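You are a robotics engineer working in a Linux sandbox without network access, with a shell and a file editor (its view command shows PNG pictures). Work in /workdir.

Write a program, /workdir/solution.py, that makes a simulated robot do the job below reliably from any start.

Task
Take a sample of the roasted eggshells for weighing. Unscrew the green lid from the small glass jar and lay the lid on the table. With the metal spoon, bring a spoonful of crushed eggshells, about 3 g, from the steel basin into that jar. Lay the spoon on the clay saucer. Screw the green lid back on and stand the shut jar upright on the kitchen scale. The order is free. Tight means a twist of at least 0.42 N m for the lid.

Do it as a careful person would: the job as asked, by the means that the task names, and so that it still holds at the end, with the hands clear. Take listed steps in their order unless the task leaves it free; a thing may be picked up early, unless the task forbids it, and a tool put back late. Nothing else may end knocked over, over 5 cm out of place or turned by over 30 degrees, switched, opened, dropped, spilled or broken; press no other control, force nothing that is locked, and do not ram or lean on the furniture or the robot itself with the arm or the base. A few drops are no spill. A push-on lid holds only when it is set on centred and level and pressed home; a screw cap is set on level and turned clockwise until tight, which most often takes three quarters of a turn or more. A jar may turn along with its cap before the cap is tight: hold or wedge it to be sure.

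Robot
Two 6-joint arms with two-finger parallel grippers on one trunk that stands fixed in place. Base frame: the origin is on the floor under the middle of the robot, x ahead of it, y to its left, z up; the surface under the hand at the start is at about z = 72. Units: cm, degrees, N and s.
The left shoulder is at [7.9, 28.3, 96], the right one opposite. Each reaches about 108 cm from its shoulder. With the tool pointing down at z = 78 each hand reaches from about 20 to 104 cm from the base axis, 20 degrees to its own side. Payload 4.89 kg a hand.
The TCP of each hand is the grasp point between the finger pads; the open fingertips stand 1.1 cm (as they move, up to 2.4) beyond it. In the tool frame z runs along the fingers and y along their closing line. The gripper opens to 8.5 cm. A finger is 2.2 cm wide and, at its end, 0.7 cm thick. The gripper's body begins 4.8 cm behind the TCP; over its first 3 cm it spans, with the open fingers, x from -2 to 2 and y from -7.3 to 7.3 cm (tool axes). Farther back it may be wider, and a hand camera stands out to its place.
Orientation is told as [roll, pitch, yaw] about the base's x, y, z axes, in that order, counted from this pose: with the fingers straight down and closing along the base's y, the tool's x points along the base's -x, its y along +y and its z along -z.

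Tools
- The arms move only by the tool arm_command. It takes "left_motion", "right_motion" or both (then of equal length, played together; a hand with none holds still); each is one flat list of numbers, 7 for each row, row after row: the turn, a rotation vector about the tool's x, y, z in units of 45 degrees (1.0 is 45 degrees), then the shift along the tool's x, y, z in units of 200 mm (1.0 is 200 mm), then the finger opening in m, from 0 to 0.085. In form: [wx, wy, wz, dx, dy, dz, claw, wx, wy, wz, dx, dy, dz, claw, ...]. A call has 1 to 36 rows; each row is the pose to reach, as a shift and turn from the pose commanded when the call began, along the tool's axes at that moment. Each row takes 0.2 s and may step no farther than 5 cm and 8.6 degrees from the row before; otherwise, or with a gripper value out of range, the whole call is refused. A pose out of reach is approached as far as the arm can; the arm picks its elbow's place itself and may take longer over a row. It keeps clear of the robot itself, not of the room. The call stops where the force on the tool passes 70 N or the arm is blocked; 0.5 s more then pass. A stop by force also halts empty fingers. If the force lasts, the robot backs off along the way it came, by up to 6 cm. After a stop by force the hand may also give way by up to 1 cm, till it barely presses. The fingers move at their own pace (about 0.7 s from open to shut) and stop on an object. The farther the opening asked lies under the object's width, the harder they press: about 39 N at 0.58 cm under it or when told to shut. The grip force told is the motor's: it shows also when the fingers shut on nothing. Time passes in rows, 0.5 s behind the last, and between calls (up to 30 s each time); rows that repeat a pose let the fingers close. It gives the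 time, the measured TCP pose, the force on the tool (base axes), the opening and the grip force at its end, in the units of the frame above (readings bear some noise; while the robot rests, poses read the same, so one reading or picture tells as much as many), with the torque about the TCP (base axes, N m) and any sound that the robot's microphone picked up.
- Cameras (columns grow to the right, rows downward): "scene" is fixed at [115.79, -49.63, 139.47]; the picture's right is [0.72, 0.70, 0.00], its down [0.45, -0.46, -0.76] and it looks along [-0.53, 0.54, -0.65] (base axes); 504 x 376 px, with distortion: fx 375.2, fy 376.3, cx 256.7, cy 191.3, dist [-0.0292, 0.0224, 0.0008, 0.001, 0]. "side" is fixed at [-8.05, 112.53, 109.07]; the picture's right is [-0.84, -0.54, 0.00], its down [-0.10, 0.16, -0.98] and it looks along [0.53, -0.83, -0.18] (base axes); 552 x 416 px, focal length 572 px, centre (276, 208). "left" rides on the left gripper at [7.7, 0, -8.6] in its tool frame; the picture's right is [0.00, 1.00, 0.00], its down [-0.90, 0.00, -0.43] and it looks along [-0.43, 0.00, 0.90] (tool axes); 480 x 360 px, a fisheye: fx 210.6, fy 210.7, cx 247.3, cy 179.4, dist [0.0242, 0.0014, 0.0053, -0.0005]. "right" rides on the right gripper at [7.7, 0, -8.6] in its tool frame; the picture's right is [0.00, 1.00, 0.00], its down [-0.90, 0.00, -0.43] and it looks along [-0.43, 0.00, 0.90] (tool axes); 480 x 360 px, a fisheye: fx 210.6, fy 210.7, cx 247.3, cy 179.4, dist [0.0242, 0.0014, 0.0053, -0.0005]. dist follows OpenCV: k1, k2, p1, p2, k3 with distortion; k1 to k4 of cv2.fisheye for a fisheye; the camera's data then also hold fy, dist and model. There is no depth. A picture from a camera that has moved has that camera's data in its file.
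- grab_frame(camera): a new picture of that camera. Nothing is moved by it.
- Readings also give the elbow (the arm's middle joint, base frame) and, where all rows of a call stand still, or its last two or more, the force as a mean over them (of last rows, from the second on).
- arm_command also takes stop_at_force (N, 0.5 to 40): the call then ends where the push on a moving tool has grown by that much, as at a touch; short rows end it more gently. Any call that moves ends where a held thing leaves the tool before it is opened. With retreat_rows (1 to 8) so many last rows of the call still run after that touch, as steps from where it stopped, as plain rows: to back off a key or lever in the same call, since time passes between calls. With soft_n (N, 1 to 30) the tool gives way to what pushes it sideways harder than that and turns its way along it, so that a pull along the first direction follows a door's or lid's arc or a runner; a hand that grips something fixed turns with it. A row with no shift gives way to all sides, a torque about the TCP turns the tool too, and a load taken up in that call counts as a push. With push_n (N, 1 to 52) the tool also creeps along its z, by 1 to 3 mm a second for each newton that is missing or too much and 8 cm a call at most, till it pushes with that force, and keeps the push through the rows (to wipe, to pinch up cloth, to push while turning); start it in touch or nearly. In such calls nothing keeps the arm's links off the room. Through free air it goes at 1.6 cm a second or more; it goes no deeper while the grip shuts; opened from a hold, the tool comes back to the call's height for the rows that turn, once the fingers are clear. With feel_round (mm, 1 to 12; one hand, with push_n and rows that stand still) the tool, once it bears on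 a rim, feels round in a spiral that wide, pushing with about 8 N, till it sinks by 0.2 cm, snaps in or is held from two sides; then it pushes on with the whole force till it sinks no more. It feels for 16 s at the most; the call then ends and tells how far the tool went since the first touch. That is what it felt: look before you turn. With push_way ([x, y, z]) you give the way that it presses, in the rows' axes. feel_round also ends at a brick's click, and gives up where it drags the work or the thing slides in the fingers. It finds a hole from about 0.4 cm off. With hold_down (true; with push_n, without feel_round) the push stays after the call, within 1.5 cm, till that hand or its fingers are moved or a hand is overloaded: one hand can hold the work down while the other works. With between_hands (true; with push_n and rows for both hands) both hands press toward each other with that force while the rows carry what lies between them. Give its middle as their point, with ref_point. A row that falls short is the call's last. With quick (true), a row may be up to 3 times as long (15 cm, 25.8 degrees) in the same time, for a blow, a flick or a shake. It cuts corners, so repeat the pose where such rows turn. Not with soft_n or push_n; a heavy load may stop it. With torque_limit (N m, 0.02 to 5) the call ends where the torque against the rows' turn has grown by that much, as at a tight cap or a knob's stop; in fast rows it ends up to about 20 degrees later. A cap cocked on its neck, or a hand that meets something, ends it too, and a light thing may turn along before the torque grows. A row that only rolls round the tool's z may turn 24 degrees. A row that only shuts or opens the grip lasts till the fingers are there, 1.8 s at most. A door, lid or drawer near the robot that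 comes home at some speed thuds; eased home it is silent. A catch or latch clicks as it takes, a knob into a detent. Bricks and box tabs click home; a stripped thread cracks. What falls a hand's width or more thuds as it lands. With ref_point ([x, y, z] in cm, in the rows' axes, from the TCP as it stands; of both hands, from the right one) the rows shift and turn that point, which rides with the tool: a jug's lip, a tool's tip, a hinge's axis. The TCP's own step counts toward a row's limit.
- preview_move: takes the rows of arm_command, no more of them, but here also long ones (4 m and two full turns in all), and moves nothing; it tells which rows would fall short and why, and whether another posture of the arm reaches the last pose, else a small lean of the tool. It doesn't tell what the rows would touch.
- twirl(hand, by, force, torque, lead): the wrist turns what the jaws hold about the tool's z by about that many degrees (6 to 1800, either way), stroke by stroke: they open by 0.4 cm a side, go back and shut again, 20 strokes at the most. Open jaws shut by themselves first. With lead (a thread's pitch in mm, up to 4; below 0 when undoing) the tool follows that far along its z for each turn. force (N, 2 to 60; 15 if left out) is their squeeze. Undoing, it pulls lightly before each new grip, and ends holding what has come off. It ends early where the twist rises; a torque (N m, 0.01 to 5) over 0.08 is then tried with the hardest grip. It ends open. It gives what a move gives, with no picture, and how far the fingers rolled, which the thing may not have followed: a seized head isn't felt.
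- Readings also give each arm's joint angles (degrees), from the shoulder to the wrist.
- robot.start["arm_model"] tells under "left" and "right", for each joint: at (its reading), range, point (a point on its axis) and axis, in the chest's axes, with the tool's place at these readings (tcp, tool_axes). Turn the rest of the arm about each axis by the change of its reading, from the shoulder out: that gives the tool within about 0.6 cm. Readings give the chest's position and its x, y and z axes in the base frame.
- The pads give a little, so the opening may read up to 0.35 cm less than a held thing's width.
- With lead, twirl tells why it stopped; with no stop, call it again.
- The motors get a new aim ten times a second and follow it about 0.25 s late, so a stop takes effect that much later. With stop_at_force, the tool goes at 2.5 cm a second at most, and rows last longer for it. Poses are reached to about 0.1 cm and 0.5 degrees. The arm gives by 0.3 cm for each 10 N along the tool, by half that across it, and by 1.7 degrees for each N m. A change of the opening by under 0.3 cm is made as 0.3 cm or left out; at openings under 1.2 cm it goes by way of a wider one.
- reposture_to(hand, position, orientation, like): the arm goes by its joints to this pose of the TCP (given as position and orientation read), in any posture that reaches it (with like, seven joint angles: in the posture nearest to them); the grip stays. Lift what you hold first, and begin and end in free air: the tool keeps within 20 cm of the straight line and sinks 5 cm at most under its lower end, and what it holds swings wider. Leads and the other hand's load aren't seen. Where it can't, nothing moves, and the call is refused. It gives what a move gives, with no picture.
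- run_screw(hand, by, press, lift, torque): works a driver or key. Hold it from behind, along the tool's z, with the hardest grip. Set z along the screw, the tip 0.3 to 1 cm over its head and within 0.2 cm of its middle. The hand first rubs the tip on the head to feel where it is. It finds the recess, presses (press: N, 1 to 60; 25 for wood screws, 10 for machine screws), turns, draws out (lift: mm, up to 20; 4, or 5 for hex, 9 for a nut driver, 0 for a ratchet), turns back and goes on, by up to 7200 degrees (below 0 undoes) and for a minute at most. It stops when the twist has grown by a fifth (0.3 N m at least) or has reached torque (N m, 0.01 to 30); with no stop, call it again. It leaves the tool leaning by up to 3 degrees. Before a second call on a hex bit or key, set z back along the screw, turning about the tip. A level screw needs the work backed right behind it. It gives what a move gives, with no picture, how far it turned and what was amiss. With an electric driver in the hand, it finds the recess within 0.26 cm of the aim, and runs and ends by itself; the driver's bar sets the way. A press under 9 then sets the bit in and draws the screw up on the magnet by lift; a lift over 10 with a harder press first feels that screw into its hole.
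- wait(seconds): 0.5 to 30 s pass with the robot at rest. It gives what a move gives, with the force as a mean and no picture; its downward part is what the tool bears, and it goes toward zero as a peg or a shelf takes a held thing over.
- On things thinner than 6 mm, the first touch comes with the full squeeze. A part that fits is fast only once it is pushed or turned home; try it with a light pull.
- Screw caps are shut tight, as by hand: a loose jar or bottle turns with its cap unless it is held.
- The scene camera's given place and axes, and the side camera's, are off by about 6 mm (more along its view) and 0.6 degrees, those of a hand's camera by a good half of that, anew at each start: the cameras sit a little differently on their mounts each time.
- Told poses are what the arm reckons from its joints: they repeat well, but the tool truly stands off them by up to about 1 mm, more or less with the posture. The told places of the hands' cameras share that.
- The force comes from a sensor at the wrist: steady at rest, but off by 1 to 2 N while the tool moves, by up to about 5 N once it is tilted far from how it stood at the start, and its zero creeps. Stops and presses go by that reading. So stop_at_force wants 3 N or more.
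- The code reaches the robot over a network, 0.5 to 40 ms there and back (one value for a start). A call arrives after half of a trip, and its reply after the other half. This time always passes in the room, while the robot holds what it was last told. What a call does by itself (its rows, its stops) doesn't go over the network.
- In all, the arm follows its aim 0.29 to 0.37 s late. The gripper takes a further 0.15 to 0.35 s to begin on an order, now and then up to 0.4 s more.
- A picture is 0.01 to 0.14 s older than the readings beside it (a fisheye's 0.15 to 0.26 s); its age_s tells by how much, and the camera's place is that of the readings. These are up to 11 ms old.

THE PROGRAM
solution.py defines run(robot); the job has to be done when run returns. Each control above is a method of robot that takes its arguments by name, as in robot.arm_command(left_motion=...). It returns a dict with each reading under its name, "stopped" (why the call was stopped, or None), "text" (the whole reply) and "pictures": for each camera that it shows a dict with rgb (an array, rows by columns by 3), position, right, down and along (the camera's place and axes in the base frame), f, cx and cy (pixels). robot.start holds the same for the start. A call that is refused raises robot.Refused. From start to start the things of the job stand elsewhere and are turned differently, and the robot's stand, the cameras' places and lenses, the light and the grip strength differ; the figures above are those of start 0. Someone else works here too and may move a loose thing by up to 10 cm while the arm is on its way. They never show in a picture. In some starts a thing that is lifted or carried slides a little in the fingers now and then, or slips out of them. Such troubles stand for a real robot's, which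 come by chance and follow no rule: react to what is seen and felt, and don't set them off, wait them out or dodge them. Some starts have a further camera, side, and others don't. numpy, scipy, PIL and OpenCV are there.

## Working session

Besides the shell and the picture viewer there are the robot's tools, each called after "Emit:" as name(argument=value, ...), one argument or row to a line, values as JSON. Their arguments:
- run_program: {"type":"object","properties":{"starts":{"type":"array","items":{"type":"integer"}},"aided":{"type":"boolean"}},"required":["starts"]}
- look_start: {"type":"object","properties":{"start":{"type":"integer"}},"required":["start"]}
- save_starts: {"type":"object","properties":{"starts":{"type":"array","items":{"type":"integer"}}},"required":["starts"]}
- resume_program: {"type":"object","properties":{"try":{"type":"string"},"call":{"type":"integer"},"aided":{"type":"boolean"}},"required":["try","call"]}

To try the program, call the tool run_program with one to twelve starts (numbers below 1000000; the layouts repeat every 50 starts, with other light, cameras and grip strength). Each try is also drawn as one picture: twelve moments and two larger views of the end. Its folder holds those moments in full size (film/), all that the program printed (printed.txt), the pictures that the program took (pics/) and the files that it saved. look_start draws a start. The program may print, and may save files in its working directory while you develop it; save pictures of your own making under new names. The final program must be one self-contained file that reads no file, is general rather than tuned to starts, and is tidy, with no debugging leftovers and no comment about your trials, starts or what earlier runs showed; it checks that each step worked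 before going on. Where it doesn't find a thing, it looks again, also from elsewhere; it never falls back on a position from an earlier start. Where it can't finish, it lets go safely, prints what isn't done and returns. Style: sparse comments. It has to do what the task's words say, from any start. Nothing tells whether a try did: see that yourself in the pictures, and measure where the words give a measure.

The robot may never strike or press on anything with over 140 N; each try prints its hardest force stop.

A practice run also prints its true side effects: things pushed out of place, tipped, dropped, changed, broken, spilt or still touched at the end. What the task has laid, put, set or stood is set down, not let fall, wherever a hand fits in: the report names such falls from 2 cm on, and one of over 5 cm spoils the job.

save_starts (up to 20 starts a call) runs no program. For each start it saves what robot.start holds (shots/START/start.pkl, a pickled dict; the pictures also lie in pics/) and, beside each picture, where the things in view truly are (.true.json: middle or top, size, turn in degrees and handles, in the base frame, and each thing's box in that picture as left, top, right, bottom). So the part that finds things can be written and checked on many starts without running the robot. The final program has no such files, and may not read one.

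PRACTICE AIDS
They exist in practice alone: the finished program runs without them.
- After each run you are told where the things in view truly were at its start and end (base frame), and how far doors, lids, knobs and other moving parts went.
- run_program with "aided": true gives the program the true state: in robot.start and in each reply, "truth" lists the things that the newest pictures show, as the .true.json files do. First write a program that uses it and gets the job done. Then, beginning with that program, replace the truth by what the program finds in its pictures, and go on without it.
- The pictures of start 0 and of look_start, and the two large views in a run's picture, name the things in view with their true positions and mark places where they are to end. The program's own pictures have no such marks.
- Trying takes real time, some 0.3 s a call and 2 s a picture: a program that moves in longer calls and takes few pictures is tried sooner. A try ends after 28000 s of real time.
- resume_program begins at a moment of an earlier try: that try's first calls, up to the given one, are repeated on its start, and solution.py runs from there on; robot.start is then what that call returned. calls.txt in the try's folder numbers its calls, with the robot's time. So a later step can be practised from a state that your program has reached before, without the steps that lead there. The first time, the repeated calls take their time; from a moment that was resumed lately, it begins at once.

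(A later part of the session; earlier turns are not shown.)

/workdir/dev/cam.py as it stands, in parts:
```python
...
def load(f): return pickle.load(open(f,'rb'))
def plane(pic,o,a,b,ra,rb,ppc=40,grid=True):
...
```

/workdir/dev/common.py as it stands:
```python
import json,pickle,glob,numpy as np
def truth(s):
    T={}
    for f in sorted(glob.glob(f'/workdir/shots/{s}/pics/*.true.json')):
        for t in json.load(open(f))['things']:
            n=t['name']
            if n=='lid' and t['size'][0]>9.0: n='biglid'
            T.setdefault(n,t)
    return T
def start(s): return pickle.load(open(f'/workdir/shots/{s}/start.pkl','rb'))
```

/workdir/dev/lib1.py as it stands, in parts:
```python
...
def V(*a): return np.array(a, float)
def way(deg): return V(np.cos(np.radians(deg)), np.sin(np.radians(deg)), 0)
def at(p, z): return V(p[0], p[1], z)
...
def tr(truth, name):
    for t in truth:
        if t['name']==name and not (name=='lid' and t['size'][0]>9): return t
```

View /workdir/dev/m.png

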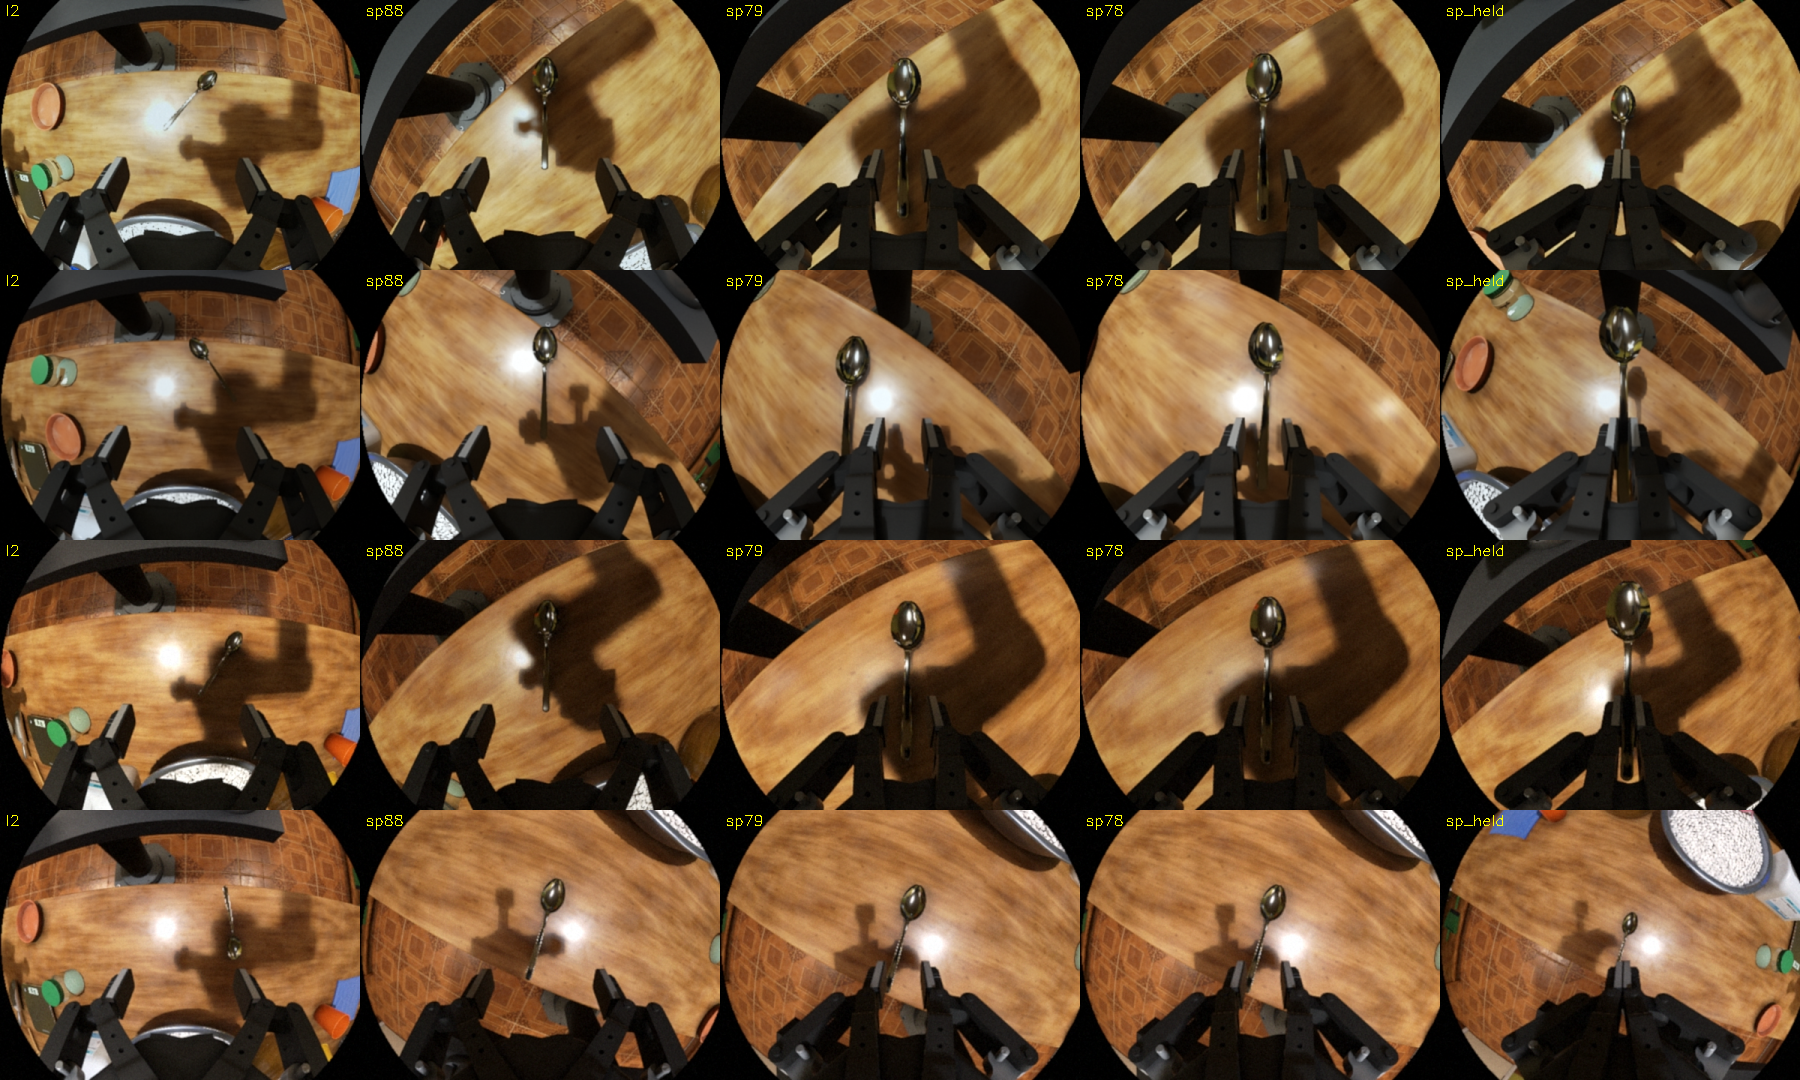

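```bash
cd /workdir/dev; cat e3.py; cat e6.py; cat fing2.py; grep TRUE ../runs/008_start3/printed.txt | cut -c1-200
```

```text
def run(robot):
    g = Rig(robot); L, R = g.left, g.right
    T = robot.start['truth']
    jar = V(*tr(T,'sample jar')['centre']); B = at(tr(T,'steel basin')['centre'],0)
    W = B+V(-21.5,-13,0)
    R.move([45,-25,100],0,0,0)
    L.move(at(jar,95),-90,0,0)
    L.move(at(jar,87)); jar = V(*g.true('sample jar')['centre'])
    L.move(at(jar,87)); L.move(at(jar,83.2)); L.grip(0); L.move(at(jar,84.5)); L.move(at(W,84.5)); L.move(at(W,83.2),step=0.5); L.grip(8.5); L.move(at(W,90))
    W = V(*g.true('sample jar')['centre'])
    hd = 90; u = way(hd)
    P = lambda back,z: at(W,z)-u*back
    R.move(P(12,92), hd, -60); R.move(P(4,80)); R.move(P(4,77.5), stop_at_force=4)
    R.move(P(2.4,77.5), step=0.5); R.grip(7.7); R.show('chord'); R.grip(8.5)
    R.move(P(1.0,77.5), step=0.4); R.grip(0); R.show('held')
    z=83.2
    L.move(P(0,z), -135, stop_at_force=5); L.show('down')
    for k in range(8):
        L.move(hold=2); f0 = L.force
        L.grip(0); L.show('grip')
        L.move(P(0,z+0.1), -45); L.show('turned')
        L.move(P(0,z+0.5), step=0.2, hold=2); L.show('pull')
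        g.true('lid')
        if L.force[2]-f0[2] > -2:
            L.move(P(0,z+0.9), step=0.2, hold=2); L.show('pull2')
            if L.force[2]-f0[2] > -2: break
        z += 0.1
        L.move(P(0,z)); L.grip(8.5); L.move(P(0,z), -135, turn=15)
    L.move(P(0,87), step=0.5); L.show('off'); g.true('lid','sample jar', name='lid_held')
    D = B+V(-37,-20,0)
    L.move(at(D,87), -45); L.move(at(D,76)); L.move(at(D,73.0), step=0.3, stop_at_force=3); L.show('lid down')
    L.grip(8.5); L.move(at(D,85)); g.true('lid', name='lid_table')
    L.move(at(D,92)); L.move(at(W,92),-90); g.true('sample jar', name='jar_open')
    L.move([45,30,92]); sp = g.true('spoon', name='sp0')
    for h in (82, 79, 79):
        G = V(*sp['centre'])-way(sp['yaw'])*2.0
        yaw = wrap(sp['yaw']+180+15)-15
        L.claw = 3.0
        L.move(at(G,max(h,L.aim[2])), yaw, 15)
        L.move(at(G,h)); sp = g.true('spoon', name=f'sp{h}')
    G = V(*sp['centre'])-way(sp['yaw'])*2.5
    L.move(at(G,76)); L.grip(2.2)
    L.move(at(G,74), step=0.3, stop_at_force=3); L.show('table')
    L.move(L.aim[:3]+UP*0.2); L.show('up'); g.true('spoon', name='sp_pre')
    L.grip(0); L.show('spoon grip'); g.true('spoon', name='sp_grip')
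    L.move(at(G,90)); L.show('lifted'); g.true('spoon', name='sp_held')
    g.look('side','side1')
def run(robot):
    g = Rig(robot); L, R = g.left, g.right
    B = V(80,30,0); W = V(58.45,17.27,0); h = 30.6
    home = L.aim.copy()
    def pose(c, dip, roll=0):
        M = rot('z',h)@rot('y',dip)@rot('x',roll)
        T = M@rot('z',180)@rot('y',15)
        y,p,r = Rot.from_matrix(T).as_euler('ZYX',degrees=True)
        return np.r_[c-M@V(8.8,0,-1.8), h-180+wrap(y-h+180), p, r]
    def sweep(keys, step=0.8, turn=4, **kw):
        path=[]
        keys=[np.r_[k[0],k[1:],0,0][:6] for k in keys]
        for a,b in zip(keys,keys[1:]): path += line(a,b, step, turn)
        return L.follow([pose(q[:3],q[3],q[4]) for q in path], **kw)
    C = lambda r,z: at(B,z)-way(h)*r
    M = lambda r,z: at(W,z)+way(h)*r
    q = pose(C(9,90),0); L.move(at(L.aim,91.5)); L.move(q[:3],*q[3:])
    for n in range(2):
        if n==0: sweep([(C(9,90),0),(C(9.5,87),30),(C(8.5,83.9),30),(C(5.5,83.4),15),(C(4.5,84),0),(C(4.5,88),-10)],step=1.2,turn=6)
        else: sweep([(M(0,91),0),(C(10,89),10),(C(10,86),25),(C(9,83.2),25),(C(5,82.9),15),(C(3,83.3),8),(C(3,84.3),0),(C(4.5,88),-10)],step=1.5,turn=6)
        g.true('spoon',name=f'a{n}')
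        c=C(4.5,88)
        sweep([(c,-10,0),(c,-5,20),(c,-5,-20),(c,-5,0),(c,15,0),(c,-10,0)],turn=6)
        sweep([(c,-10),(M(-1.0,86.5),-7)],step=1.5); g.true('spoon',name=f'b{n}')
        sweep([(M(-1.0,86.5),-7),(M(-1.3,85.2),25),(M(-0.8,84.3),45),(M(-0.3,84),60),(M(0,84),80)],turn=6); g.true('spoon',name=f'c{n}')
        a=pose(M(0,84),80); b=pose(M(0,86),80)
        if n==0: L.follow([b,a]*3+[a])
        else: L.follow([pose(M(0.7,84),72),pose(M(-0.5,84),84)]*3+[a], quick=True)
        L.show('shake'); g.true('spoon',name=f'd{n}')
        sweep([(M(0,84),80),(M(0,89),70),(M(0,91),0)],step=2,turn=7)
        q=L.aim.copy(); L.move(q[:3]+way(h+90)*3+way(h)*3.5); g.true('spoon',name=f'e{n}'); L.move(q[:3])
    L.move(home[:3],*home[3:]); L.move(at(home,76.5),pitch=19); L.move(at(home,74.6),step=0.4,stop_at_force=3); L.show('spoon down'); L.grip(3); L.move(at(home,90)); L.claw=8.5
    L.move(at(W,88)-way(90)*3.3,-90,25); g.look('left','inside')
    D=V(42.8,10.1,0)
    L.move(at(D,88),-135,0); L.move(at(D,73.9)); L.grip(6.8); L.show('c1'); L.grip(8.5); L.move(yaw=-45,turn=15); L.move(at(D,73.7)); L.grip(0); L.show('c2')
    L.move(at(D,87)); L.move(at(W,87)); g.true('lid','sample jar',name='over')
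    L.move(at(W,85)); L.move(at(W,83),step=0.15,stop_at_force=5); L.show('set'); g.true('lid')
    z=L.aim[2]-0.1
    for k in range(7):
        s=L.move(at(W,z-0.1),-135,turn=5,torque_limit=0.35); L.show('turn'); g.true('lid'); z=L.aim[2]
        if s:
            for i in range(6):
                L.move(yaw=L.aim[3]-3); L.show('tight')
                if abs(L.torque[2])>0.7: break
            break
        L.grip(8.5); L.move(at(W,z+0.1),-45,turn=15); L.grip(0); L.show('grip')
    g.true('lid','sample jar',name='tight'); g.look('right','tight_r')
    L.grip(8.5); L.move(at(W,95)); L.move([45,35,98],-90)
    R.grip(8.5); R.move(R.aim[:3]-way(90)*4,step=0.5); R.show('out'); R.move(at(R.aim,92)); R.move(at(W,92),30,0); jar=V(*g.true('sample jar',cam='right')['centre'])
    pan=V(73.3,-26.5,0)
    R.move(at(jar,87)); R.move(at(jar,83.2)); R.grip(0); R.move(at(jar,86.5)); R.move([60,-26,86.5],0); R.move(at(pan,86.5)); R.move(at(pan,85),step=0.4); R.grip(8.5)
    R.move(at(pan,90)); R.move(at(pan-V(8,0,0),88),hold=3); g.look('right','full')
from cam import *
from common import *
from lib1 import *
from scipy import ndimage, optimize
import glob
def outline():
    P,N=[],[]
    for s in (-1,1):
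        for a,b,n,k in (((0.9,4.25,1.1),(-0.9,4.25,1.1),(0,-1,0),10),((-1.1,4.25,0.9),(-1.1,4.25,-2.2),(0,-1,0),14),((1.1,4.35,1.1),(1.1,4.85,1.1),(1,0,1),10),((1.1,4.95,0.9),(1.1,4.95,0.3),(0,1,0),3)):
            P+=list(np.linspace(a,b,k)*[1,s,1]); N+=[V(*n)*[1,s,1]/np.linalg.norm(n)]*k
    return np.array(P),np.array(N)
P,N=outline()
def calib(views):
    ims=[cv2.GaussianBlur(np.sqrt(p['rgb'].max(2).astype(np.float32)+5),(0,0),0.6) for p,_,_ in views]
    def score(d,off=0.07):
        tot=0
        for (p,t,R),im in zip(views,ims):
            def val(Q):
                uv=project(p,t+(Q-d[...,None,:])@R.T)
                return ndimage.map_coordinates(im,[uv[...,1],uv[...,0]],order=1)
            a,b=val(P+N*off),val(P-N*off)
            tot=tot+np.sqrt(np.maximum(a-b,0)+0.1).mean(-1)
        return tot/len(views)
    G=np.stack(np.meshgrid(*[np.arange(-0.8,0.81,0.08)]*3),-1).reshape(-1,3)
    d=G[score(G,0.1).argmax()]
    r=optimize.minimize(lambda d:-score(d),d,method='Nelder-Mead',options=dict(initial_simplex=d+np.vstack([np.zeros(3),np.eye(3)*0.05]),xatol=0.003))
    return r.x,-r.fun
def view(f,h):
    p=load(f); q=p['pose'][h]; return p,q[:3],frame(*q[3:])
if __name__=='__main__':
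    np.set_printoptions(linewidth=200,precision=3,suppress=True)
    rows=[]
    for s in range(40):
        st=start(s)
        for h in ('left','right'):
            r,pi,y=st[h+'_orientation']; R=frame(y,pi,r); p=dict(st['pictures'][h]); t=np.array(st[h+'_position'])
            p['position']=t+R@V(7.7,0,-8.64)
            d,sc=calib([(p,t,R)]); rows.append(np.r_[d,sc])
    rows=np.array(rows); print(np.median(rows,0),rows.mean(0),rows.std(0),rows.min(0),rows.max(0))
    for D in sorted(glob.glob('../runs/007*')):
        for h in ('left','right'):
            vs=[view(f'{D}/{h[0]}{i}.pkl',h) for i in (1,2)]
            print(D[-7:],h,[R.T@(p['position']-t) for p,t,R in vs],*[calib([v])[0] for v in vs])
    TRUE {'name': 'spoon', 'centre': [70.9, 24.7, 86.8], 'yaw': 31.0, 'tilt': 10, 'foot_top_z': [84.3, 89.3], 'handles': [[68.7, 23.3, 86.3]]}
    TRUE {'name': 'spoon', 'centre': [52.3, 13.7, 85.5], 'yaw': 31.0, 'tilt': 7, 'foot_top_z': [83.6, 87.5], 'handles': [[50.1, 12.4, 85.2]]}
    TRUE {'name': 'spoon', 'centre': [57.4, 16.7, 90.2], 'yaw': 35.0, 'tilt': 81, 'foot_top_z': [80.6, 99.7], 'handles': [[57.1, 16.4, 92.7]]}
    TRUE {'name': 'spoon', 'centre': [57.4, 16.7, 90.1], 'yaw': 35.0, 'tilt': 81, 'foot_top_z': [80.6, 99.6], 'handles': [[57.1, 16.4, 92.7]]}
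    TRUE {'name': 'spoon', 'centre': [54.6, 18.6, 90.8], 'yaw': 31.0, 'tilt': 2, 'foot_top_z': [89.7, 91.9], 'handles': [[52.4, 17.2, 90.8]]}
    TRUE {'name': 'spoon', 'centre': [71.0, 24.7, 86.6], 'yaw': 31.0, 'tilt': 7, 'foot_top_z': [84.5, 88.7], 'handles': [[68.7, 23.3, 86.3]]}
    TRUE {'name': 'spoon', 'centre': [52.4, 13.7, 85.3], 'yaw': 32.0, 'tilt': 4, 'foot_top_z': [83.8, 86.9], 'handles': [[50.2, 12.4, 85.1]]}
    TRUE {'name': 'spoon', 'centre': [57.3, 16.6, 90.1], 'yaw': 38.0, 'tilt': 83, 'foot_top_z': [80.6, 99.6], 'handles': [[57.1, 16.4, 92.7]]}
    TRUE {'name': 'spoon', 'centre': [57.4, 16.6, 90.2], 'yaw': 37.0, 'tilt': 83, 'foot_top_z': [80.6, 99.7], 'handles': [[57.1, 16.4, 92.8]]}
    TRUE {'name': 'spoon', 'centre': [54.6, 18.6, 90.6], 'yaw': 31.0, 'tilt': 4, 'foot_top_z': [89.1, 92.1], 'handles': [[52.4, 17.2, 90.7]]}
    TRUE {'name': 'lid', 'centre': [58.6, 17.4, 86.0], 'yaw': -116.0, 'tilt': 0, 'foot_top_z': [85.3, 86.8]}
    TRUE {'name': 'sample jar', 'centre': [58.5, 17.3, 77.4], 'yaw': -106.0, 'tilt': 0, 'foot_top_z': [72.0, 82.8]}
    TRUE {'name': 'lid', 'centre': [58.6, 17.3, 82.7], 'yaw': -116.0, 'tilt': 0, 'foot_top_z': [82.0, 83.5]}
    TRUE {'name': 'lid', 'centre': [58.6, 17.3, 82.6], 'yaw': 155.0, 'tilt': 0, 'foot_top_z': [81.9, 83.4]}
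    TRUE {'name': 'lid', 'centre': [58.6, 17.3, 82.5], 'yaw': 65.0, 'tilt': 0, 'foot_top_z': [81.7, 83.3]}
    TRUE {'name': 'lid', 'centre': [58.6, 17.4, 82.4], 'yaw': -10.0, 'tilt': 0, 'foot_top_z': [81.7, 83.2]}
    TRUE {'name': 'lid', 'centre': [58.6, 17.4, 82.4], 'yaw': -20.0, 'tilt': 0, 'foot_top_z': [81.7, 83.2]}
    TRUE {'name': 'sample jar', 'centre': [58.6, 17.4, 77.4], 'yaw': -108.0, 'tilt': 0, 'foot_top_z': [72.0, 82.8]}
    TRUE {'name': 'sample jar', 'centre': [58.6, 17.3, 77.4], 'yaw': -106.0, 'tilt': 0, 'foot_top_z': [72.0, 82.8]}
```

```bash
cd /workdir/dev; cat > lay2.py <<'E'
from common import *
for s in range(40):
    T=truth(s)
    if s==0: print({k:(v.get('centre'),v.get('size')) for k,v in T.items()})
    c=lambda n: np.array(T[n].get('centre',T[n].get('top'))[:2]) if n in T else np.array([np.nan]*2)
    names=list(T)
    jar=[n for n in names if 'jar' in n and 'sample' in n or n=='small glass jar']
    sa=[n for n in names if 'saucer' in n]
    B=c('steel basin'); J=c(jar[0]); S=c(sa[0]); P=c('spoon')
    st=start(s)
    print(s,'B',B,'J',J,'Sa',S,'dL %.0f'%np.hypot(*(S-[6,42])),'Sp',P,T['spoon']['yaw'] if 'spoon' in T else None, np.round(st['left_position']),np.round(st['right_position']), list(st['pictures']))
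E
python3 lay2.py
```

```text
{'sample jar': ([60.9, 4.6, 77.4], [8.4, 8.4, 10.8]), 'spoon': ([49.4, 27.2, 72.9], [18.9, 3.9, 1.8]), 'steel basin': ([80.0, 30.0, 77.3], [36.1, 36.1, 10.6]), 'plant saucer': ([46.5, -21.2, 73.4], [15.0, 15.0, 2.8]), 'kitchen scale pan': (None, [14.6, 14.0]), 'white bottle cap': ([83.1, 59.3, 109.9], [5.2, 5.2, 2.0]), 'funnel': ([92.1, 33.6, 84.3], [15.8, 13.5, 14.1]), 'big vinegar bottle': ([83.1, 59.3, 91.3], [18.5, 18.0, 38.6]), 'kitchen scale tare button': ([63.1, -32.3, 73.9], None), 'kitchen scale': ([71.5, -26.5, 72.9], [17.0, 22.0, 1.8]), 'blue canister cap': ([80.8, 7.6, 90.7], [6.2, 6.2, 1.9]), 'lid': ([60.9, 4.6, 82.4], [7.2, 7.1, 1.5]), 'hand scoop': ([71.5, -43.5, 74.1], [21.9, 7.5, 4.1]), 'plastic canister': ([81.2, 0.0, 81.9], [22.5, 15.0, 19.9]), 'biglid': ([96.5, -30.0, 88.4], [10.0, 9.8, 1.5])}
0 B [80. 30.] J [60.9  4.6] Sa [ 46.5 -21.2] dL 75 Sp [49.4 27.2] -86.0 [ 71.  38. 102.] [ 56. -23. 102.] ['scene', 'right', 'left', 'side']
1 B [75. 25.] J [53.8 -6.6] Sa [ 34.1 -15.8] dL 64 Sp [33.3  8.2] -3.0 [72. 22. 96.] [ 58. -31.  99.] ['scene', 'right', 'left', 'side']
2 B [80. 30.] J [58.  5.] Sa [ 48.2 -11.6] dL 68 Sp [52.2 21.3] -58.0 [ 69.  33. 107.] [ 57. -18.  98.] ['scene', 'right', 'left', 'side']
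3 B [80. 30.] J [45.2 -4.1] Sa [ 38.5 -22.4] dL 72 Sp [46.8 43.8] 45.0 [66. 40. 97.] [ 70. -32. 101.] ['scene', 'right', 'left', 'side']
4 B [80. 30.] J [48.3  8.2] Sa [ 46.1 -29.8] dL 82 Sp [38.3 30.5] 67.0 [ 66.  29. 105.] [ 53. -18.  97.] ['scene', 'right', 'left', 'side']
5 B [85. 30.] J [59.4 13.4] Sa [ 51.4 -37.6] dL 92 Sp [53.6 50.5] -75.0 [67. 38. 98.] [ 68. -27. 102.] ['scene', 'right', 'left', 'side']
6 B [80. 30.] J [44.3 11.5] Sa [39.2 -9.7] dL 61 Sp [44.6 46.4] 163.0 [49. 40. 97.] [ 71. -19.  98.] ['scene', 'right', 'left', 'side']
7 B [80. 30.] J [54.2 19.9] Sa [ 47.5 -32.4] dL 85 Sp [34.6 12. ] -81.0 [ 69.  32. 103.] [ 67. -30. 100.] ['scene', 'right', 'left', 'side']
8 B [75. 35.] J [31.1  6.3] Sa [ 36.1 -33.1] dL 81 Sp [41.3 23.5] 83.0 [66. 30. 98.] [ 54. -16. 102.] ['scene', 'right', 'left', 'side']
9 B [85. 25.] J [58.9 19.7] Sa [ 51.2 -24.1] dL 80 Sp [46.2 28.3] -78.0 [ 58.  31. 101.] [ 62. -16. 102.] ['scene', 'right', 'left', 'side']
10 B [80. 30.] J [49.2 -1.2] Sa [ 45.9 -37.8] dL 89 Sp [48.3 19.1] -57.0 [54. 15. 99.] [ 68. -31. 102.] ['scene', 'right', 'left', 'side']
11 B [80. 25.] J [56.4 -8. ] Sa [ 37.5 -12.9] dL 63 Sp [37.8 31. ] 139.0 [ 59.  20. 104.] [ 51. -24. 104.] ['scene', 'right', 'left', 'side']
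12 B [85. 30.] J [42.8 -3.6] Sa [ 42.9 -39.5] dL 89 Sp [39.6 49.8] 67.0 [ 58.  23. 100.] [ 65. -18.  97.] ['scene', 'right', 'left', 'side']
13 B [80. 30.] J [43.2  5.6] Sa [ 44.6 -15.6] dL 69 Sp [39.8 19.6] 177.0 [ 66.  26. 106.] [ 53. -18.  98.] ['scene', 'right', 'left', 'side']
14 B [75. 25.] J [55.3 -1.5] Sa [ 33.4 -17.2] dL 65 Sp [32.3  3.9] -88.0 [59. 22. 98.] [ 54. -28.  98.] ['scene', 'right', 'left', 'side']
15 B [80. 25.] J [51.6 21.5] Sa [ 38.3 -21.6] dL 71 Sp [44.8  1.3] -131.0 [ 66.  33. 105.] [ 70. -28.  97.] ['scene', 'right', 'left', 'side']
16 B [85. 35.] J [52.  17.2] Sa [ 53.4 -10.7] dL 71 Sp [40.7 51.2] 84.0 [ 54.  38. 106.] [61. -5. 97.] ['scene', 'right', 'left', 'side']
17 B [80. 35.] J [59.6 -2.5] Sa [ 43.3 -41. ] dL 91 Sp [43.1 38.1] 149.0 [71. 26. 97.] [ 62. -18. 101.] ['scene', 'right', 'left', 'side']
18 B [80. 25.] J [55.3 19.7] Sa [ 40.8 -41.2] dL 90 Sp [35.1  6.8] 55.0 [ 64.  24. 104.] [ 67. -30.  99.] ['scene', 'right', 'left', 'side']
19 B [80. 30.] J [36.3  4.5] Sa [ 44.3 -27.7] dL 80 Sp [42.2 33.3] -164.0 [ 55.  24. 100.] [ 52. -22. 107.] ['scene', 'right', 'left', 'side']
20 B [85. 35.] J [50.5 23.7] Sa [ 42.6 -20.1] dL 72 Sp [49.  57.6] -78.0 [66. 42. 99.] [ 55. -10.  98.] ['scene', 'right', 'left', 'side']
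21 B [80. 30.] J [65.5  4.5] Sa [42.7 -1.4] dL 57 Sp [37.2 25.5] 137.0 [ 54.  33. 105.] [ 55. -13. 105.] ['scene', 'right', 'left', 'side']
22 B [80. 25.] J [ 52.5 -11.3] Sa [ 47.5 -37.6] dL 90 Sp [47.5 46.2] -58.0 [58. 14. 96.] [ 71. -28.  97.] ['scene', 'right', 'left', 'side']
23 B [85. 35.] J [57.8 11.2] Sa [ 48.7 -14.5] dL 71 Sp [47.9 52.7] -158.0 [ 66.  37. 102.] [ 55.  -9. 106.] ['scene', 'right', 'left', 'side']
24 B [75. 35.] J [41.7 14.4] Sa [42.6 -9.6] dL 63 Sp [42.4 53.6] -85.0 [56. 44. 99.] [56. -3. 98.] ['scene', 'right', 'left', 'side']
25 B [80. 30.] J [37.  -4.8] Sa [56.2 -6.4] dL 70 Sp [37.6 37.1] -142.0 [ 71.  35. 101.] [ 56. -21.  99.] ['scene', 'right', 'left', 'side']
26 B [85. 30.] J [59.4 11.1] Sa [ 52.8 -11.8] dL 71 Sp [50.2 44.3] 13.0 [ 57.  34. 102.] [ 61. -14. 104.] ['scene', 'right', 'left', 'side']
27 B [75. 30.] J [41.4 -5.6] Sa [ 42.6 -33.6] dL 84 Sp [35.9 17.3] 88.0 [ 64.  25. 101.] [ 53. -30. 105.] ['scene', 'right', 'left', 'side']
28 B [75. 30.] J [42.5  4. ] Sa [ 44.2 -33.9] dL 85 Sp [47.6 30.4] -92.0 [57. 24. 99.] [ 52. -21. 105.] ['scene', 'right', 'left', 'side']
29 B [80. 30.] J [63.9  0.2] Sa [ 47.8 -21.5] dL 76 Sp [49.3 31.2] -162.0 [63. 23. 99.] [ 66. -31.  96.] ['scene', 'right', 'left', 'side']
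30 B [80. 25.] J [41.1 -2.2] Sa [ 37.6 -26.7] dL 76 Sp [37.7 19.8] -88.0 [ 53.  18. 104.] [ 59. -29. 105.] ['scene', 'right', 'left', 'side']
31 B [80. 30.] J [57.3 -4.7] Sa [ 37.4 -24.5] dL 74 Sp [40.  41.4] 7.0 [ 61.  25. 103.] [ 57. -26. 105.] ['scene', 'right', 'left', 'side']
32 B [80. 35.] J [43.1  9.9] Sa [ 45.6 -19.1] dL 73 Sp [42.3 46.9] -77.0 [59. 41. 98.] [ 61. -12. 105.] ['scene', 'right', 'left', 'side']
33 B [80. 30.] J [60.4 -2.1] Sa [ 40.4 -34.8] dL 84 Sp [42.7 39.7] -117.0 [ 53.  26. 100.] [ 53. -17. 101.] ['scene', 'right', 'left', 'side']
34 B [75. 35.] J [44.5 -1.5] Sa [ 33.4 -22.7] dL 70 Sp [28.7 26.5] -80.0 [ 68.  28. 102.] [ 58. -17. 103.] ['scene', 'right', 'left', 'side']
35 B [85. 30.] J [55.8 13.6] Sa [ 49.7 -36.3] dL 90 Sp [50.1 36.5] 74.0 [ 57.  31. 103.] [ 69. -25.  98.] ['scene', 'right', 'left', 'side']
36 B [80. 25.] J [55.   0.8] Sa [ 38.2 -31.5] dL 80 Sp [33.3 14.6] -105.0 [ 62.  20. 102.] [ 55. -24.  97.] ['scene', 'right', 'left', 'side']
37 B [80. 30.] J [54.6  0.8] Sa [ 45.1 -28.9] dL 81 Sp [54.3 48.3] -78.0 [ 57.  29. 100.] [ 66. -22.  98.] ['scene', 'right', 'left', 'side']
38 B [80. 30.] J [46.5 11.1] Sa [ 36.4 -35.3] dL 83 Sp [39.8 26.2] 42.0 [64. 33. 96.] [ 57. -19. 100.] ['scene', 'right', 'left', 'side']
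39 B [80. 35.] J [43.5  3.1] Sa [ 42.  -34.4] dL 84 Sp [38.1 39.1] -107.0 [ 70.  29. 104.] [ 57. -26.  97.] ['scene', 'right', 'left', 'side']
```

```bash
cd /workdir/dev; cat > t.py <<'E'
from cam import *
np.set_printoptions(precision=2,suppress=True,linewidth=200)
for s in (4,17):
  for n in range(4):
    for k in 'ab':
        try: p=load(f'../runs/009_start{s}/{k}{n}.pkl')
        except: continue
        print(s,k,n,p['pose']['left'],[ (t['centre'],t['tilt']) for t in p['truth'] if t['name']=='spoon'])
E
python3 t.py; cut -c1-220 ../runs/009_start17/calls.txt | tail -12; tail -5 ../runs/009_start17/printed.txt | cut -c1-300; grep -n stop ../runs/009_start4/calls.txt | cut -c1-250; ls ../runs/009_start17/film; grep -rl preview ../runs/*/solution.py
```

```text
4 a 0 [  63.09   20.23   95.08 -150.1    29.8    -0.2 ] [([65.7, 21.8, 93.2], 1)]
4 b 0 [  63.06   20.21   95.07 -150.1    30.1     0.  ] [([65.7, 21.8, 93.1], 0)]
4 a 1 [  62.2    24.43   95.1  -150.     29.8     0.2 ] [([64.8, 26.0, 93.1], 1)]
4 b 1 [  62.22   24.36   95.11 -150.     30.      0.1 ] [([64.9, 25.9, 93.1], 1)]
4 a 2 [  66.06   16.69   93.03 -150.1    33.8    -1.9 ] [([68.7, 18.4, 91.5], 8)]
4 b 2 [  66.08   16.71   93.01 -150.5    34.     -2.  ] [([68.8, 18.4, 91.5], 8)]
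4 a 3 [  59.07   17.17   92.71 -150.4    33.8    -2.  ] [([61.6, 18.7, 91.9], 22)]
4 b 3 [  59.09   17.24   92.76 -150.3    33.9    -2.  ] [([61.6, 18.8, 91.9], 22)]
17 a 0 [  63.12   25.25   95.06 -150.     30.      0.  ] [([65.6, 26.8, 93.1], 3)]
17 b 0 [  63.14   25.26   95.04 -150.1    30.     -0.1 ] [([65.6, 26.8, 93.1], 3)]
17 a 1 [  62.27   29.41   95.04 -150.1    29.7     0.  ] [([64.7, 30.9, 93.1], 3)]
17 b 1 [  62.22   29.42   95.06 -149.8    30.      0.2 ] [([64.3, 30.7, 92.8], 5)]
17 a 2 [  62.74   17.12   84.6  -150.9    60.     -2.  ] [([65.1, 18.2, 81.7], 82)]
17 b 2 [  64.46   18.07   81.89 -152.4    75.8    -3.2 ] [([63.2, 17.9, 73.0], 177)]
50 63.0 s arm_command
51 63.0 s grab_frame
52 64.4 s arm_command
53 64.4 s grab_frame
54 65.3 s arm_command
55 65.3 s grab_frame
56 67.6 s arm_command
57 70.3 s arm_command
58 74.3 s arm_command
59 74.3 s grab_frame
60 75.8 s arm_command
61 75.8 s grab_frame
           ~~~~~~~~~~~~^^
Refused: row 1 steps farther than a row can; nothing moved
00_0s.png
01_6s.png
02_11s.png
03_23s.png
04_29s.png
05_38s.png
06_44s.png
07_50s.png
08_58s.png
09_70s.png
10_76s.png
11_76s.png
```

View /workdir/runs/009_start17/film.png

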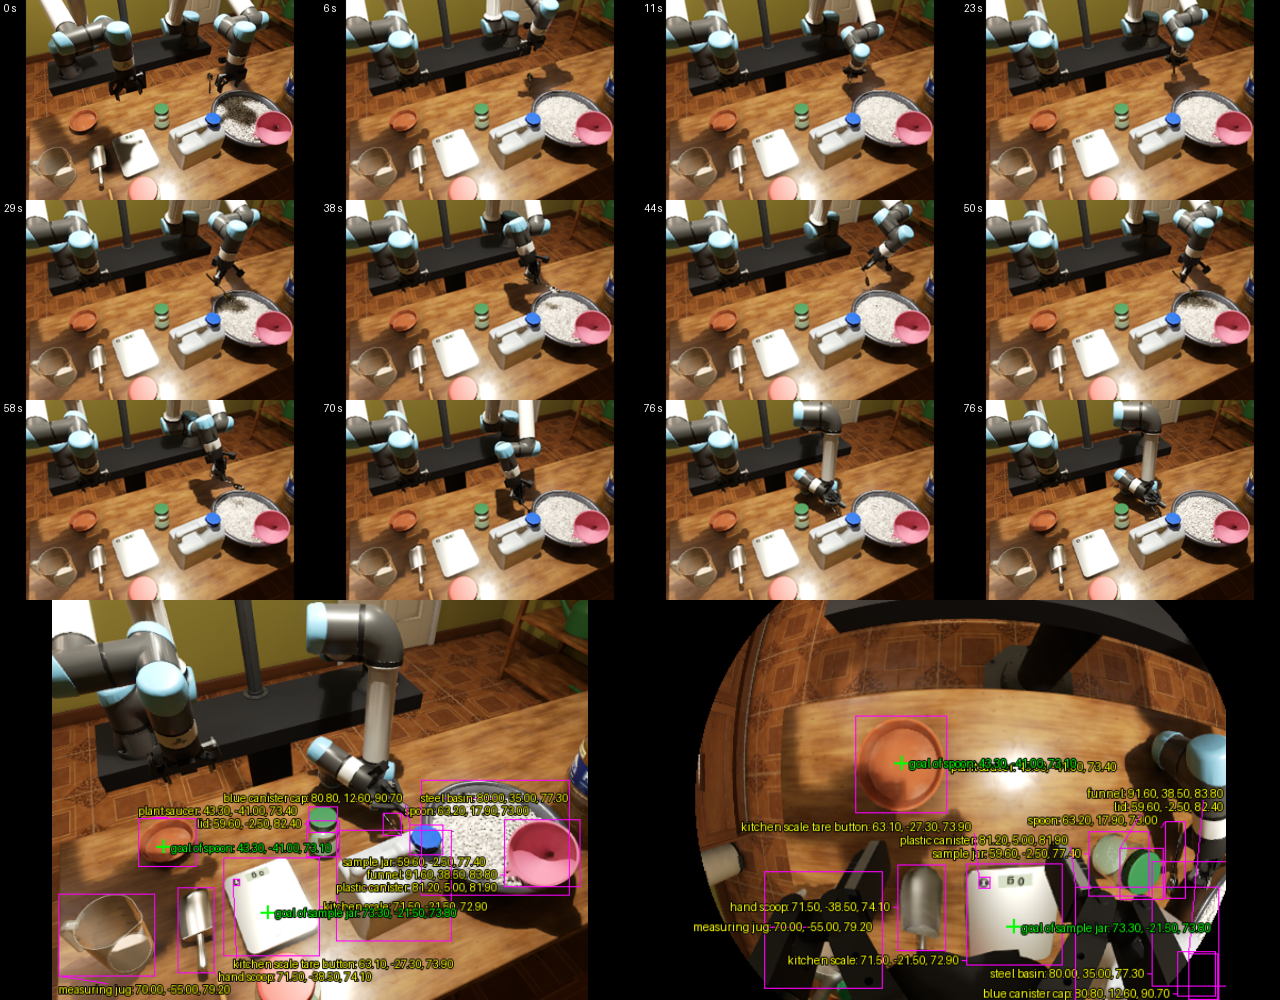

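```bash
cd /workdir/dev; cat > t.py <<'E'
from cam import *
np.set_printoptions(precision=2,suppress=True,linewidth=200)
for s in (4,17):
  for n in range(3):
    for k in 'cdef':
        try: p=load(f'../runs/009_start{s}/{k}{n}.pkl')
        except: continue
        print(s,k,n,p['pose']['left'])
from common import *
st=start(4); print(st['arm_model']); print(st['left_joint angles'],st['left_position'],st['chest position'], st.keys())
E
python3 t.py; head -30 ../runs/009_start4/calls.txt | cut -c1-200 | tail -5
```

```text
4 c 0 [  45.14   29.75   89.56 -150.1    30.1     0.  ]
4 d 0 [  49.31   32.17   89.03 -150.2   -15.      0.1 ]
4 e 0 [  51.79   34.55   90.66 -150.2   -29.9     0.1 ]
4 f 0 [  57.35   40.83   96.57 -150.6   -60.1     0.7 ]
4 c 1 [  45.16   38.66   89.6  -150.     30.      0.2 ]
4 d 1 [  49.31   41.19   88.98 -150.1   -15.1    -0.1 ]
4 e 1 [  51.75   43.54   90.65 -149.9   -29.8     0.2 ]
4 f 1 [  56.72   48.82   95.9  -147.2   -56.1    -2.8 ]
4 c 2 [  37.13   29.04   86.92 -150.5    34.1    -1.9 ]
4 d 2 [  41.26   31.46   86.65 -148.7   -11.2    -1.7 ]
4 e 2 [  43.61   33.82   88.62 -148.7   -25.8    -1.7 ]
4 f 2 [  48.83   39.78   95.04 -147.    -56.     -2.7 ]
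17 c 0 [  45.19   34.77   89.51 -150.     30.      0.  ]
17 d 0 [  49.28   37.09   88.87 -150.1   -14.7     0.2 ]
17 e 0 [  51.72   39.58   90.54 -150.    -30.      0.1 ]
17 f 0 [  57.31   45.71   96.46 -148.4   -59.9    -1.7 ]
17 c 1 [  45.19   43.81   89.52 -149.8    30.      0.3 ]
17 d 1 [  49.29   46.13   88.87 -149.9   -14.9     0.  ]
17 e 1 [  51.85   48.39   90.56 -148.8   -29.9    -1.1 ]
17 f 1 [  51.85   48.39   90.55 -148.8   -29.9    -1.1 ]
{'left': {'at': [-0.77, 15.36, 0.0, 85.91, 101.28, 89.97, -0.82], 'range': [[-170.0, 170.0], [-95.0, 112.0], [0.0, 0.0], [2.0, 164.0], [-66.0, 273.0], [-170.0, 170.0], [-175.0, 175.0]], 'point': [[6.0, 42.0, 0.0], [6.19, 28.2, 0.0], [6.19, 28.2, 0.0], [17.27, 41.45, 40.98], [55.71, 41.97, 33.32], [55.88, 29.27, 33.32], [65.88, 29.4, 23.32]], 'axis': [[0.0, 0.0, -1.0], [-0.0134, 0.9999, 0.0], [0.0, 0.0, 0.0], [-0.0134, 0.9999, 0.0], [0.0134, -0.9999, 0.0], [0.9999, 0.0134, 0.0001], [-0.0001, 0.0005, 1.0]], 'slides': [False, False, False, False, False, False, False], 'tcp': [65.88, 29.39, 9.12], 'tool_axes': [[-1.0, 0.0008, -0.0001], [0.0008, 1.0, -0.0005], [0.0001, -0.0005, -1.0]]}, 'right': {'at': [12.33, 7.93, 0.0, 107.93, 115.91, 89.85, 12.38], 'range': [[-170.0, 170.0], [-95.0, 112.0], [0.0, 0.0], [2.0, 164.0], [-66.0, 273.0], [-170.0, 170.0], [-175.0, 175.0]], 'point': [[6.0, -42.0, 0.0], [3.05, -28.52, 0.0], [3.05, -28.52, 0.0], [11.58, -40.06, 42.09], [46.04, -32.53, 25.0], [43.33, -20.13, 25.0], [53.1, -17.97, 15.01]], 'axis': [[0.0, 0.0, 1.0], [-0.2135, 0.977, 0.0], [0.0, 0.0, 0.0], [-0.2135, 0.977, 0.0], [0.2135, -0.977, 0.0], [-0.977, -0.2135, -0.0009], [0.0003, 0.0027, -1.0]], 'slides': [False, False, False, False, False, False, False], 'tcp': [53.11, -17.93, 0.8], 'tool_axes': [[-1.0, 0.0009, -0.0003], [0.0009,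 1.0, 0.0027], [0.0003, 0.0027, -1.0]]}}
[-0.8, 15.4, 0.0, 85.9, 101.3, 90.0, -0.8] [65.88, 29.39, 105.13] [0.0, -0.01, 96.01] dict_keys(['stopped', 'text', 'time', 'left_position', 'left_orientation', 'left_contact_force', 'left_wrist_torque', 'left_width', 'left_finger_force', 'left_joint angles', 'left_elbow', 'right_position', 'right_orientation', 'right_contact_force', 'right_wrist_torque', 'right_width', 'right_finger_force', 'right_joint angles', 'right_elbow', 'chest position', 'chest axes', 'pictures', 'arm_model'])
26 26.1 s arm_command
27 28.4 s arm_command
28 28.4 s grab_frame
29 30.1 s arm_command
30 34.0 s arm_command
```

```bash
cd /workdir/dev; cat > t.py <<'E'
from cam import *
import glob
rows=[]
for f,h in (('009_start11/l2','left'),('009_start25/l2','left'),('007_start64/l2','left'),('009_start11/r1','right'),('007_start75/r2','right')):
    p=load(f'../runs/{f}.pkl'); c=p['position']
    im=plane(p,[c[0],c[1],72.8],[1,0,0],[0,1,0],(-40,40),(-45,45),4,grid=False).astype(np.float32)
    im=cv2.GaussianBlur(im,(0,0),0.7)
    a=np.log((im[...,2]+8)/(im[...,1]+8)); b=np.log((im[...,1]+8)/(im[...,0]+8))
    g=lambda x: cv2.cvtColor(np.clip(x,0,255).astype(np.uint8),cv2.COLOR_GRAY2BGR)
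    rows.append(np.vstack([im.astype(np.uint8),g((a+0.1)*280),g((b+0.1)*220)]))
cv2.imwrite('m.png',np.hstack(rows))
E
python3 t.py
```

```text
(no output)
```

View /workdir/dev/m.png

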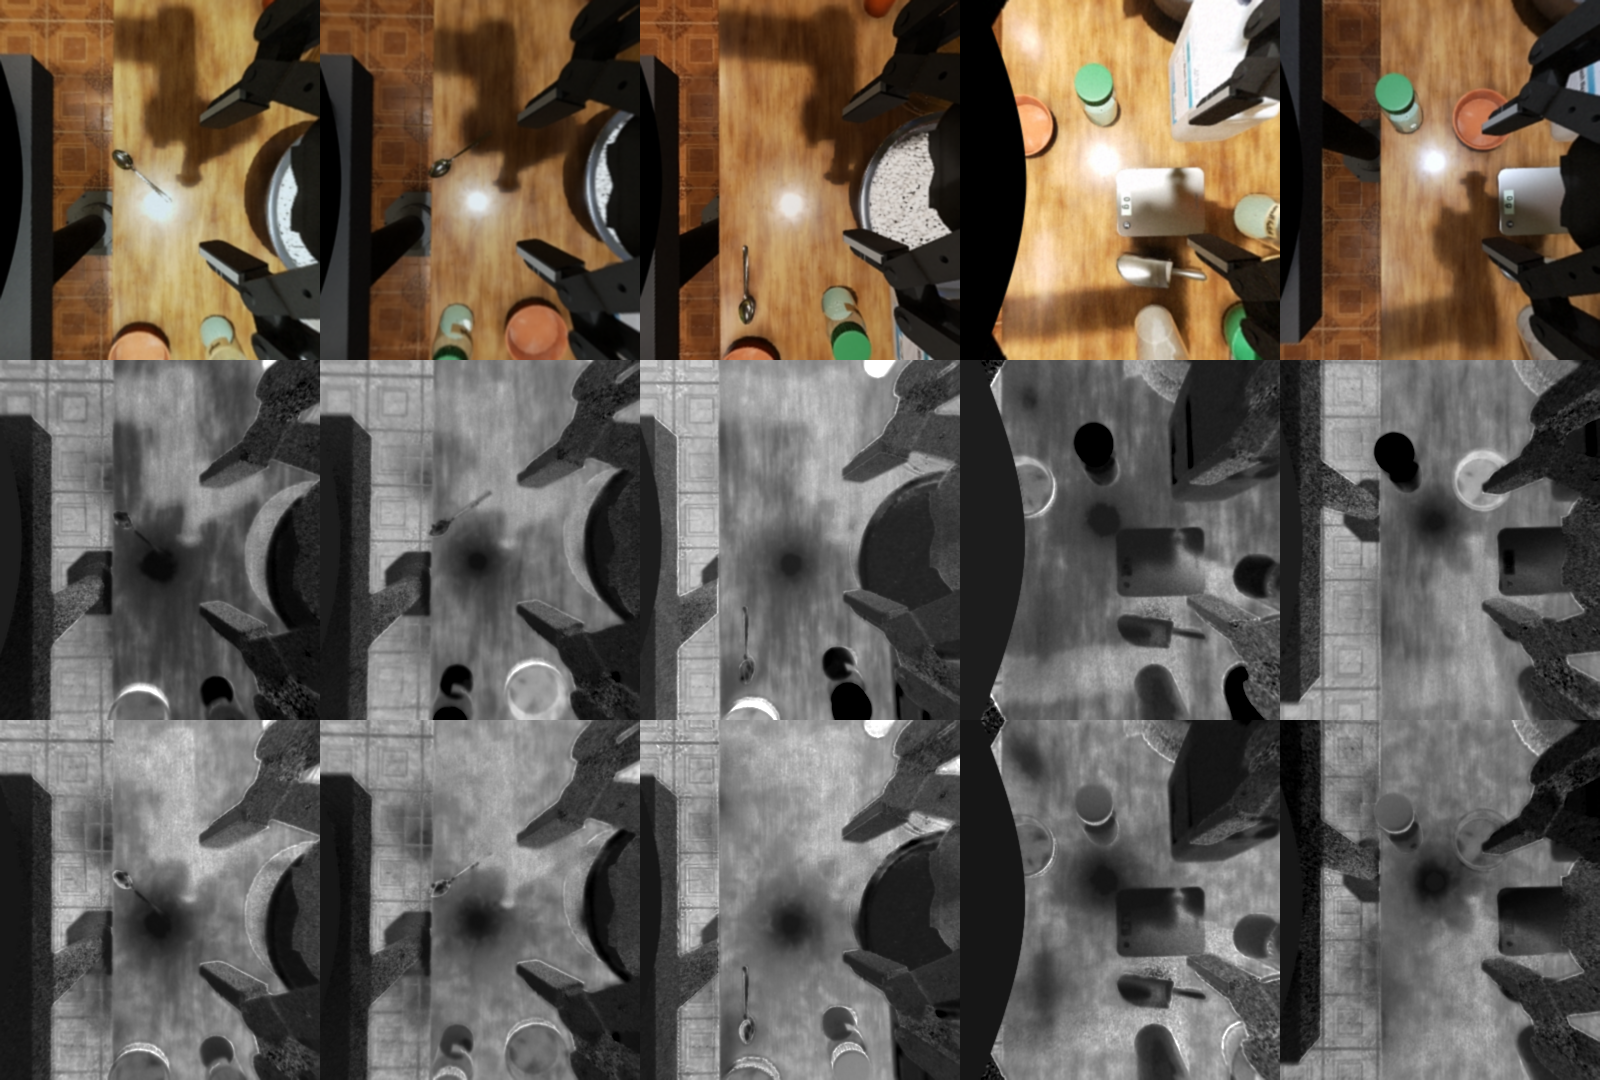

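```bash
cd /workdir/dev; cat > t.py <<'E'
from cam import *
from lib1 import *
ims=[]
for f in ('009_start11/sp78','009_start4/sp78','009_start38/sp78'):
    p=load(f'../runs/{f}.pkl'); t=tr(p['truth'],'spoon')
    ims.append(plane(p,at(t['centre'],73.2),way(t['yaw']),way(t['yaw']+90),(-11,11),(-3,3),45))
a=np.vstack(ims)
ims=[]
for f,n,z in (('009_start17/r2','plant saucer',74.8),('009_start4/l1','steel basin',82.4)):
    p=load(f'../runs/{f}.pkl'); t=tr(p['truth'],n); r=9 if z<80 else 22.5
    ims.append(plane(p,at(t['centre'],z),way(0),way(90),(-r,r),(-r,r),202.5/r)[:405,:405]); print(p['position']-V(*t['centre']))
cv2.imwrite('m.png',np.hstack([a[:810],np.vstack(ims)]))
E
python3 t.py; cat spgeo.py | head -30
```

```text
[ 2.38 11.17 37.29]
[-14.91  -1.85  34.04]
from fing2 import *
D='../runs/005_start3/'
vs=[view(D+n+'.pkl','left') for n in ('lid_table','jar_open','sp0')]
d,_=calib(vs); print(d,[calib([v])[0] for v in vs])
ims=[]
ax=way(45); ay=way(135); c=V(46.8,43.8,72)
for n,z in (('sp_pre',73.4),('sp82',73.4),('sp0',73.4)):
    p,t,R=view(D+n+'.pkl','left'); p['position']=p['position']+R@d
    print(n,np.array([ax,ay,UP])@(p['position']-c))
    ims.append(plane(p,at(c,z),ax,ay,(-11,11),(-2.5,2.5),70))
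cv2.imwrite('m.png',np.vstack(ims))
```

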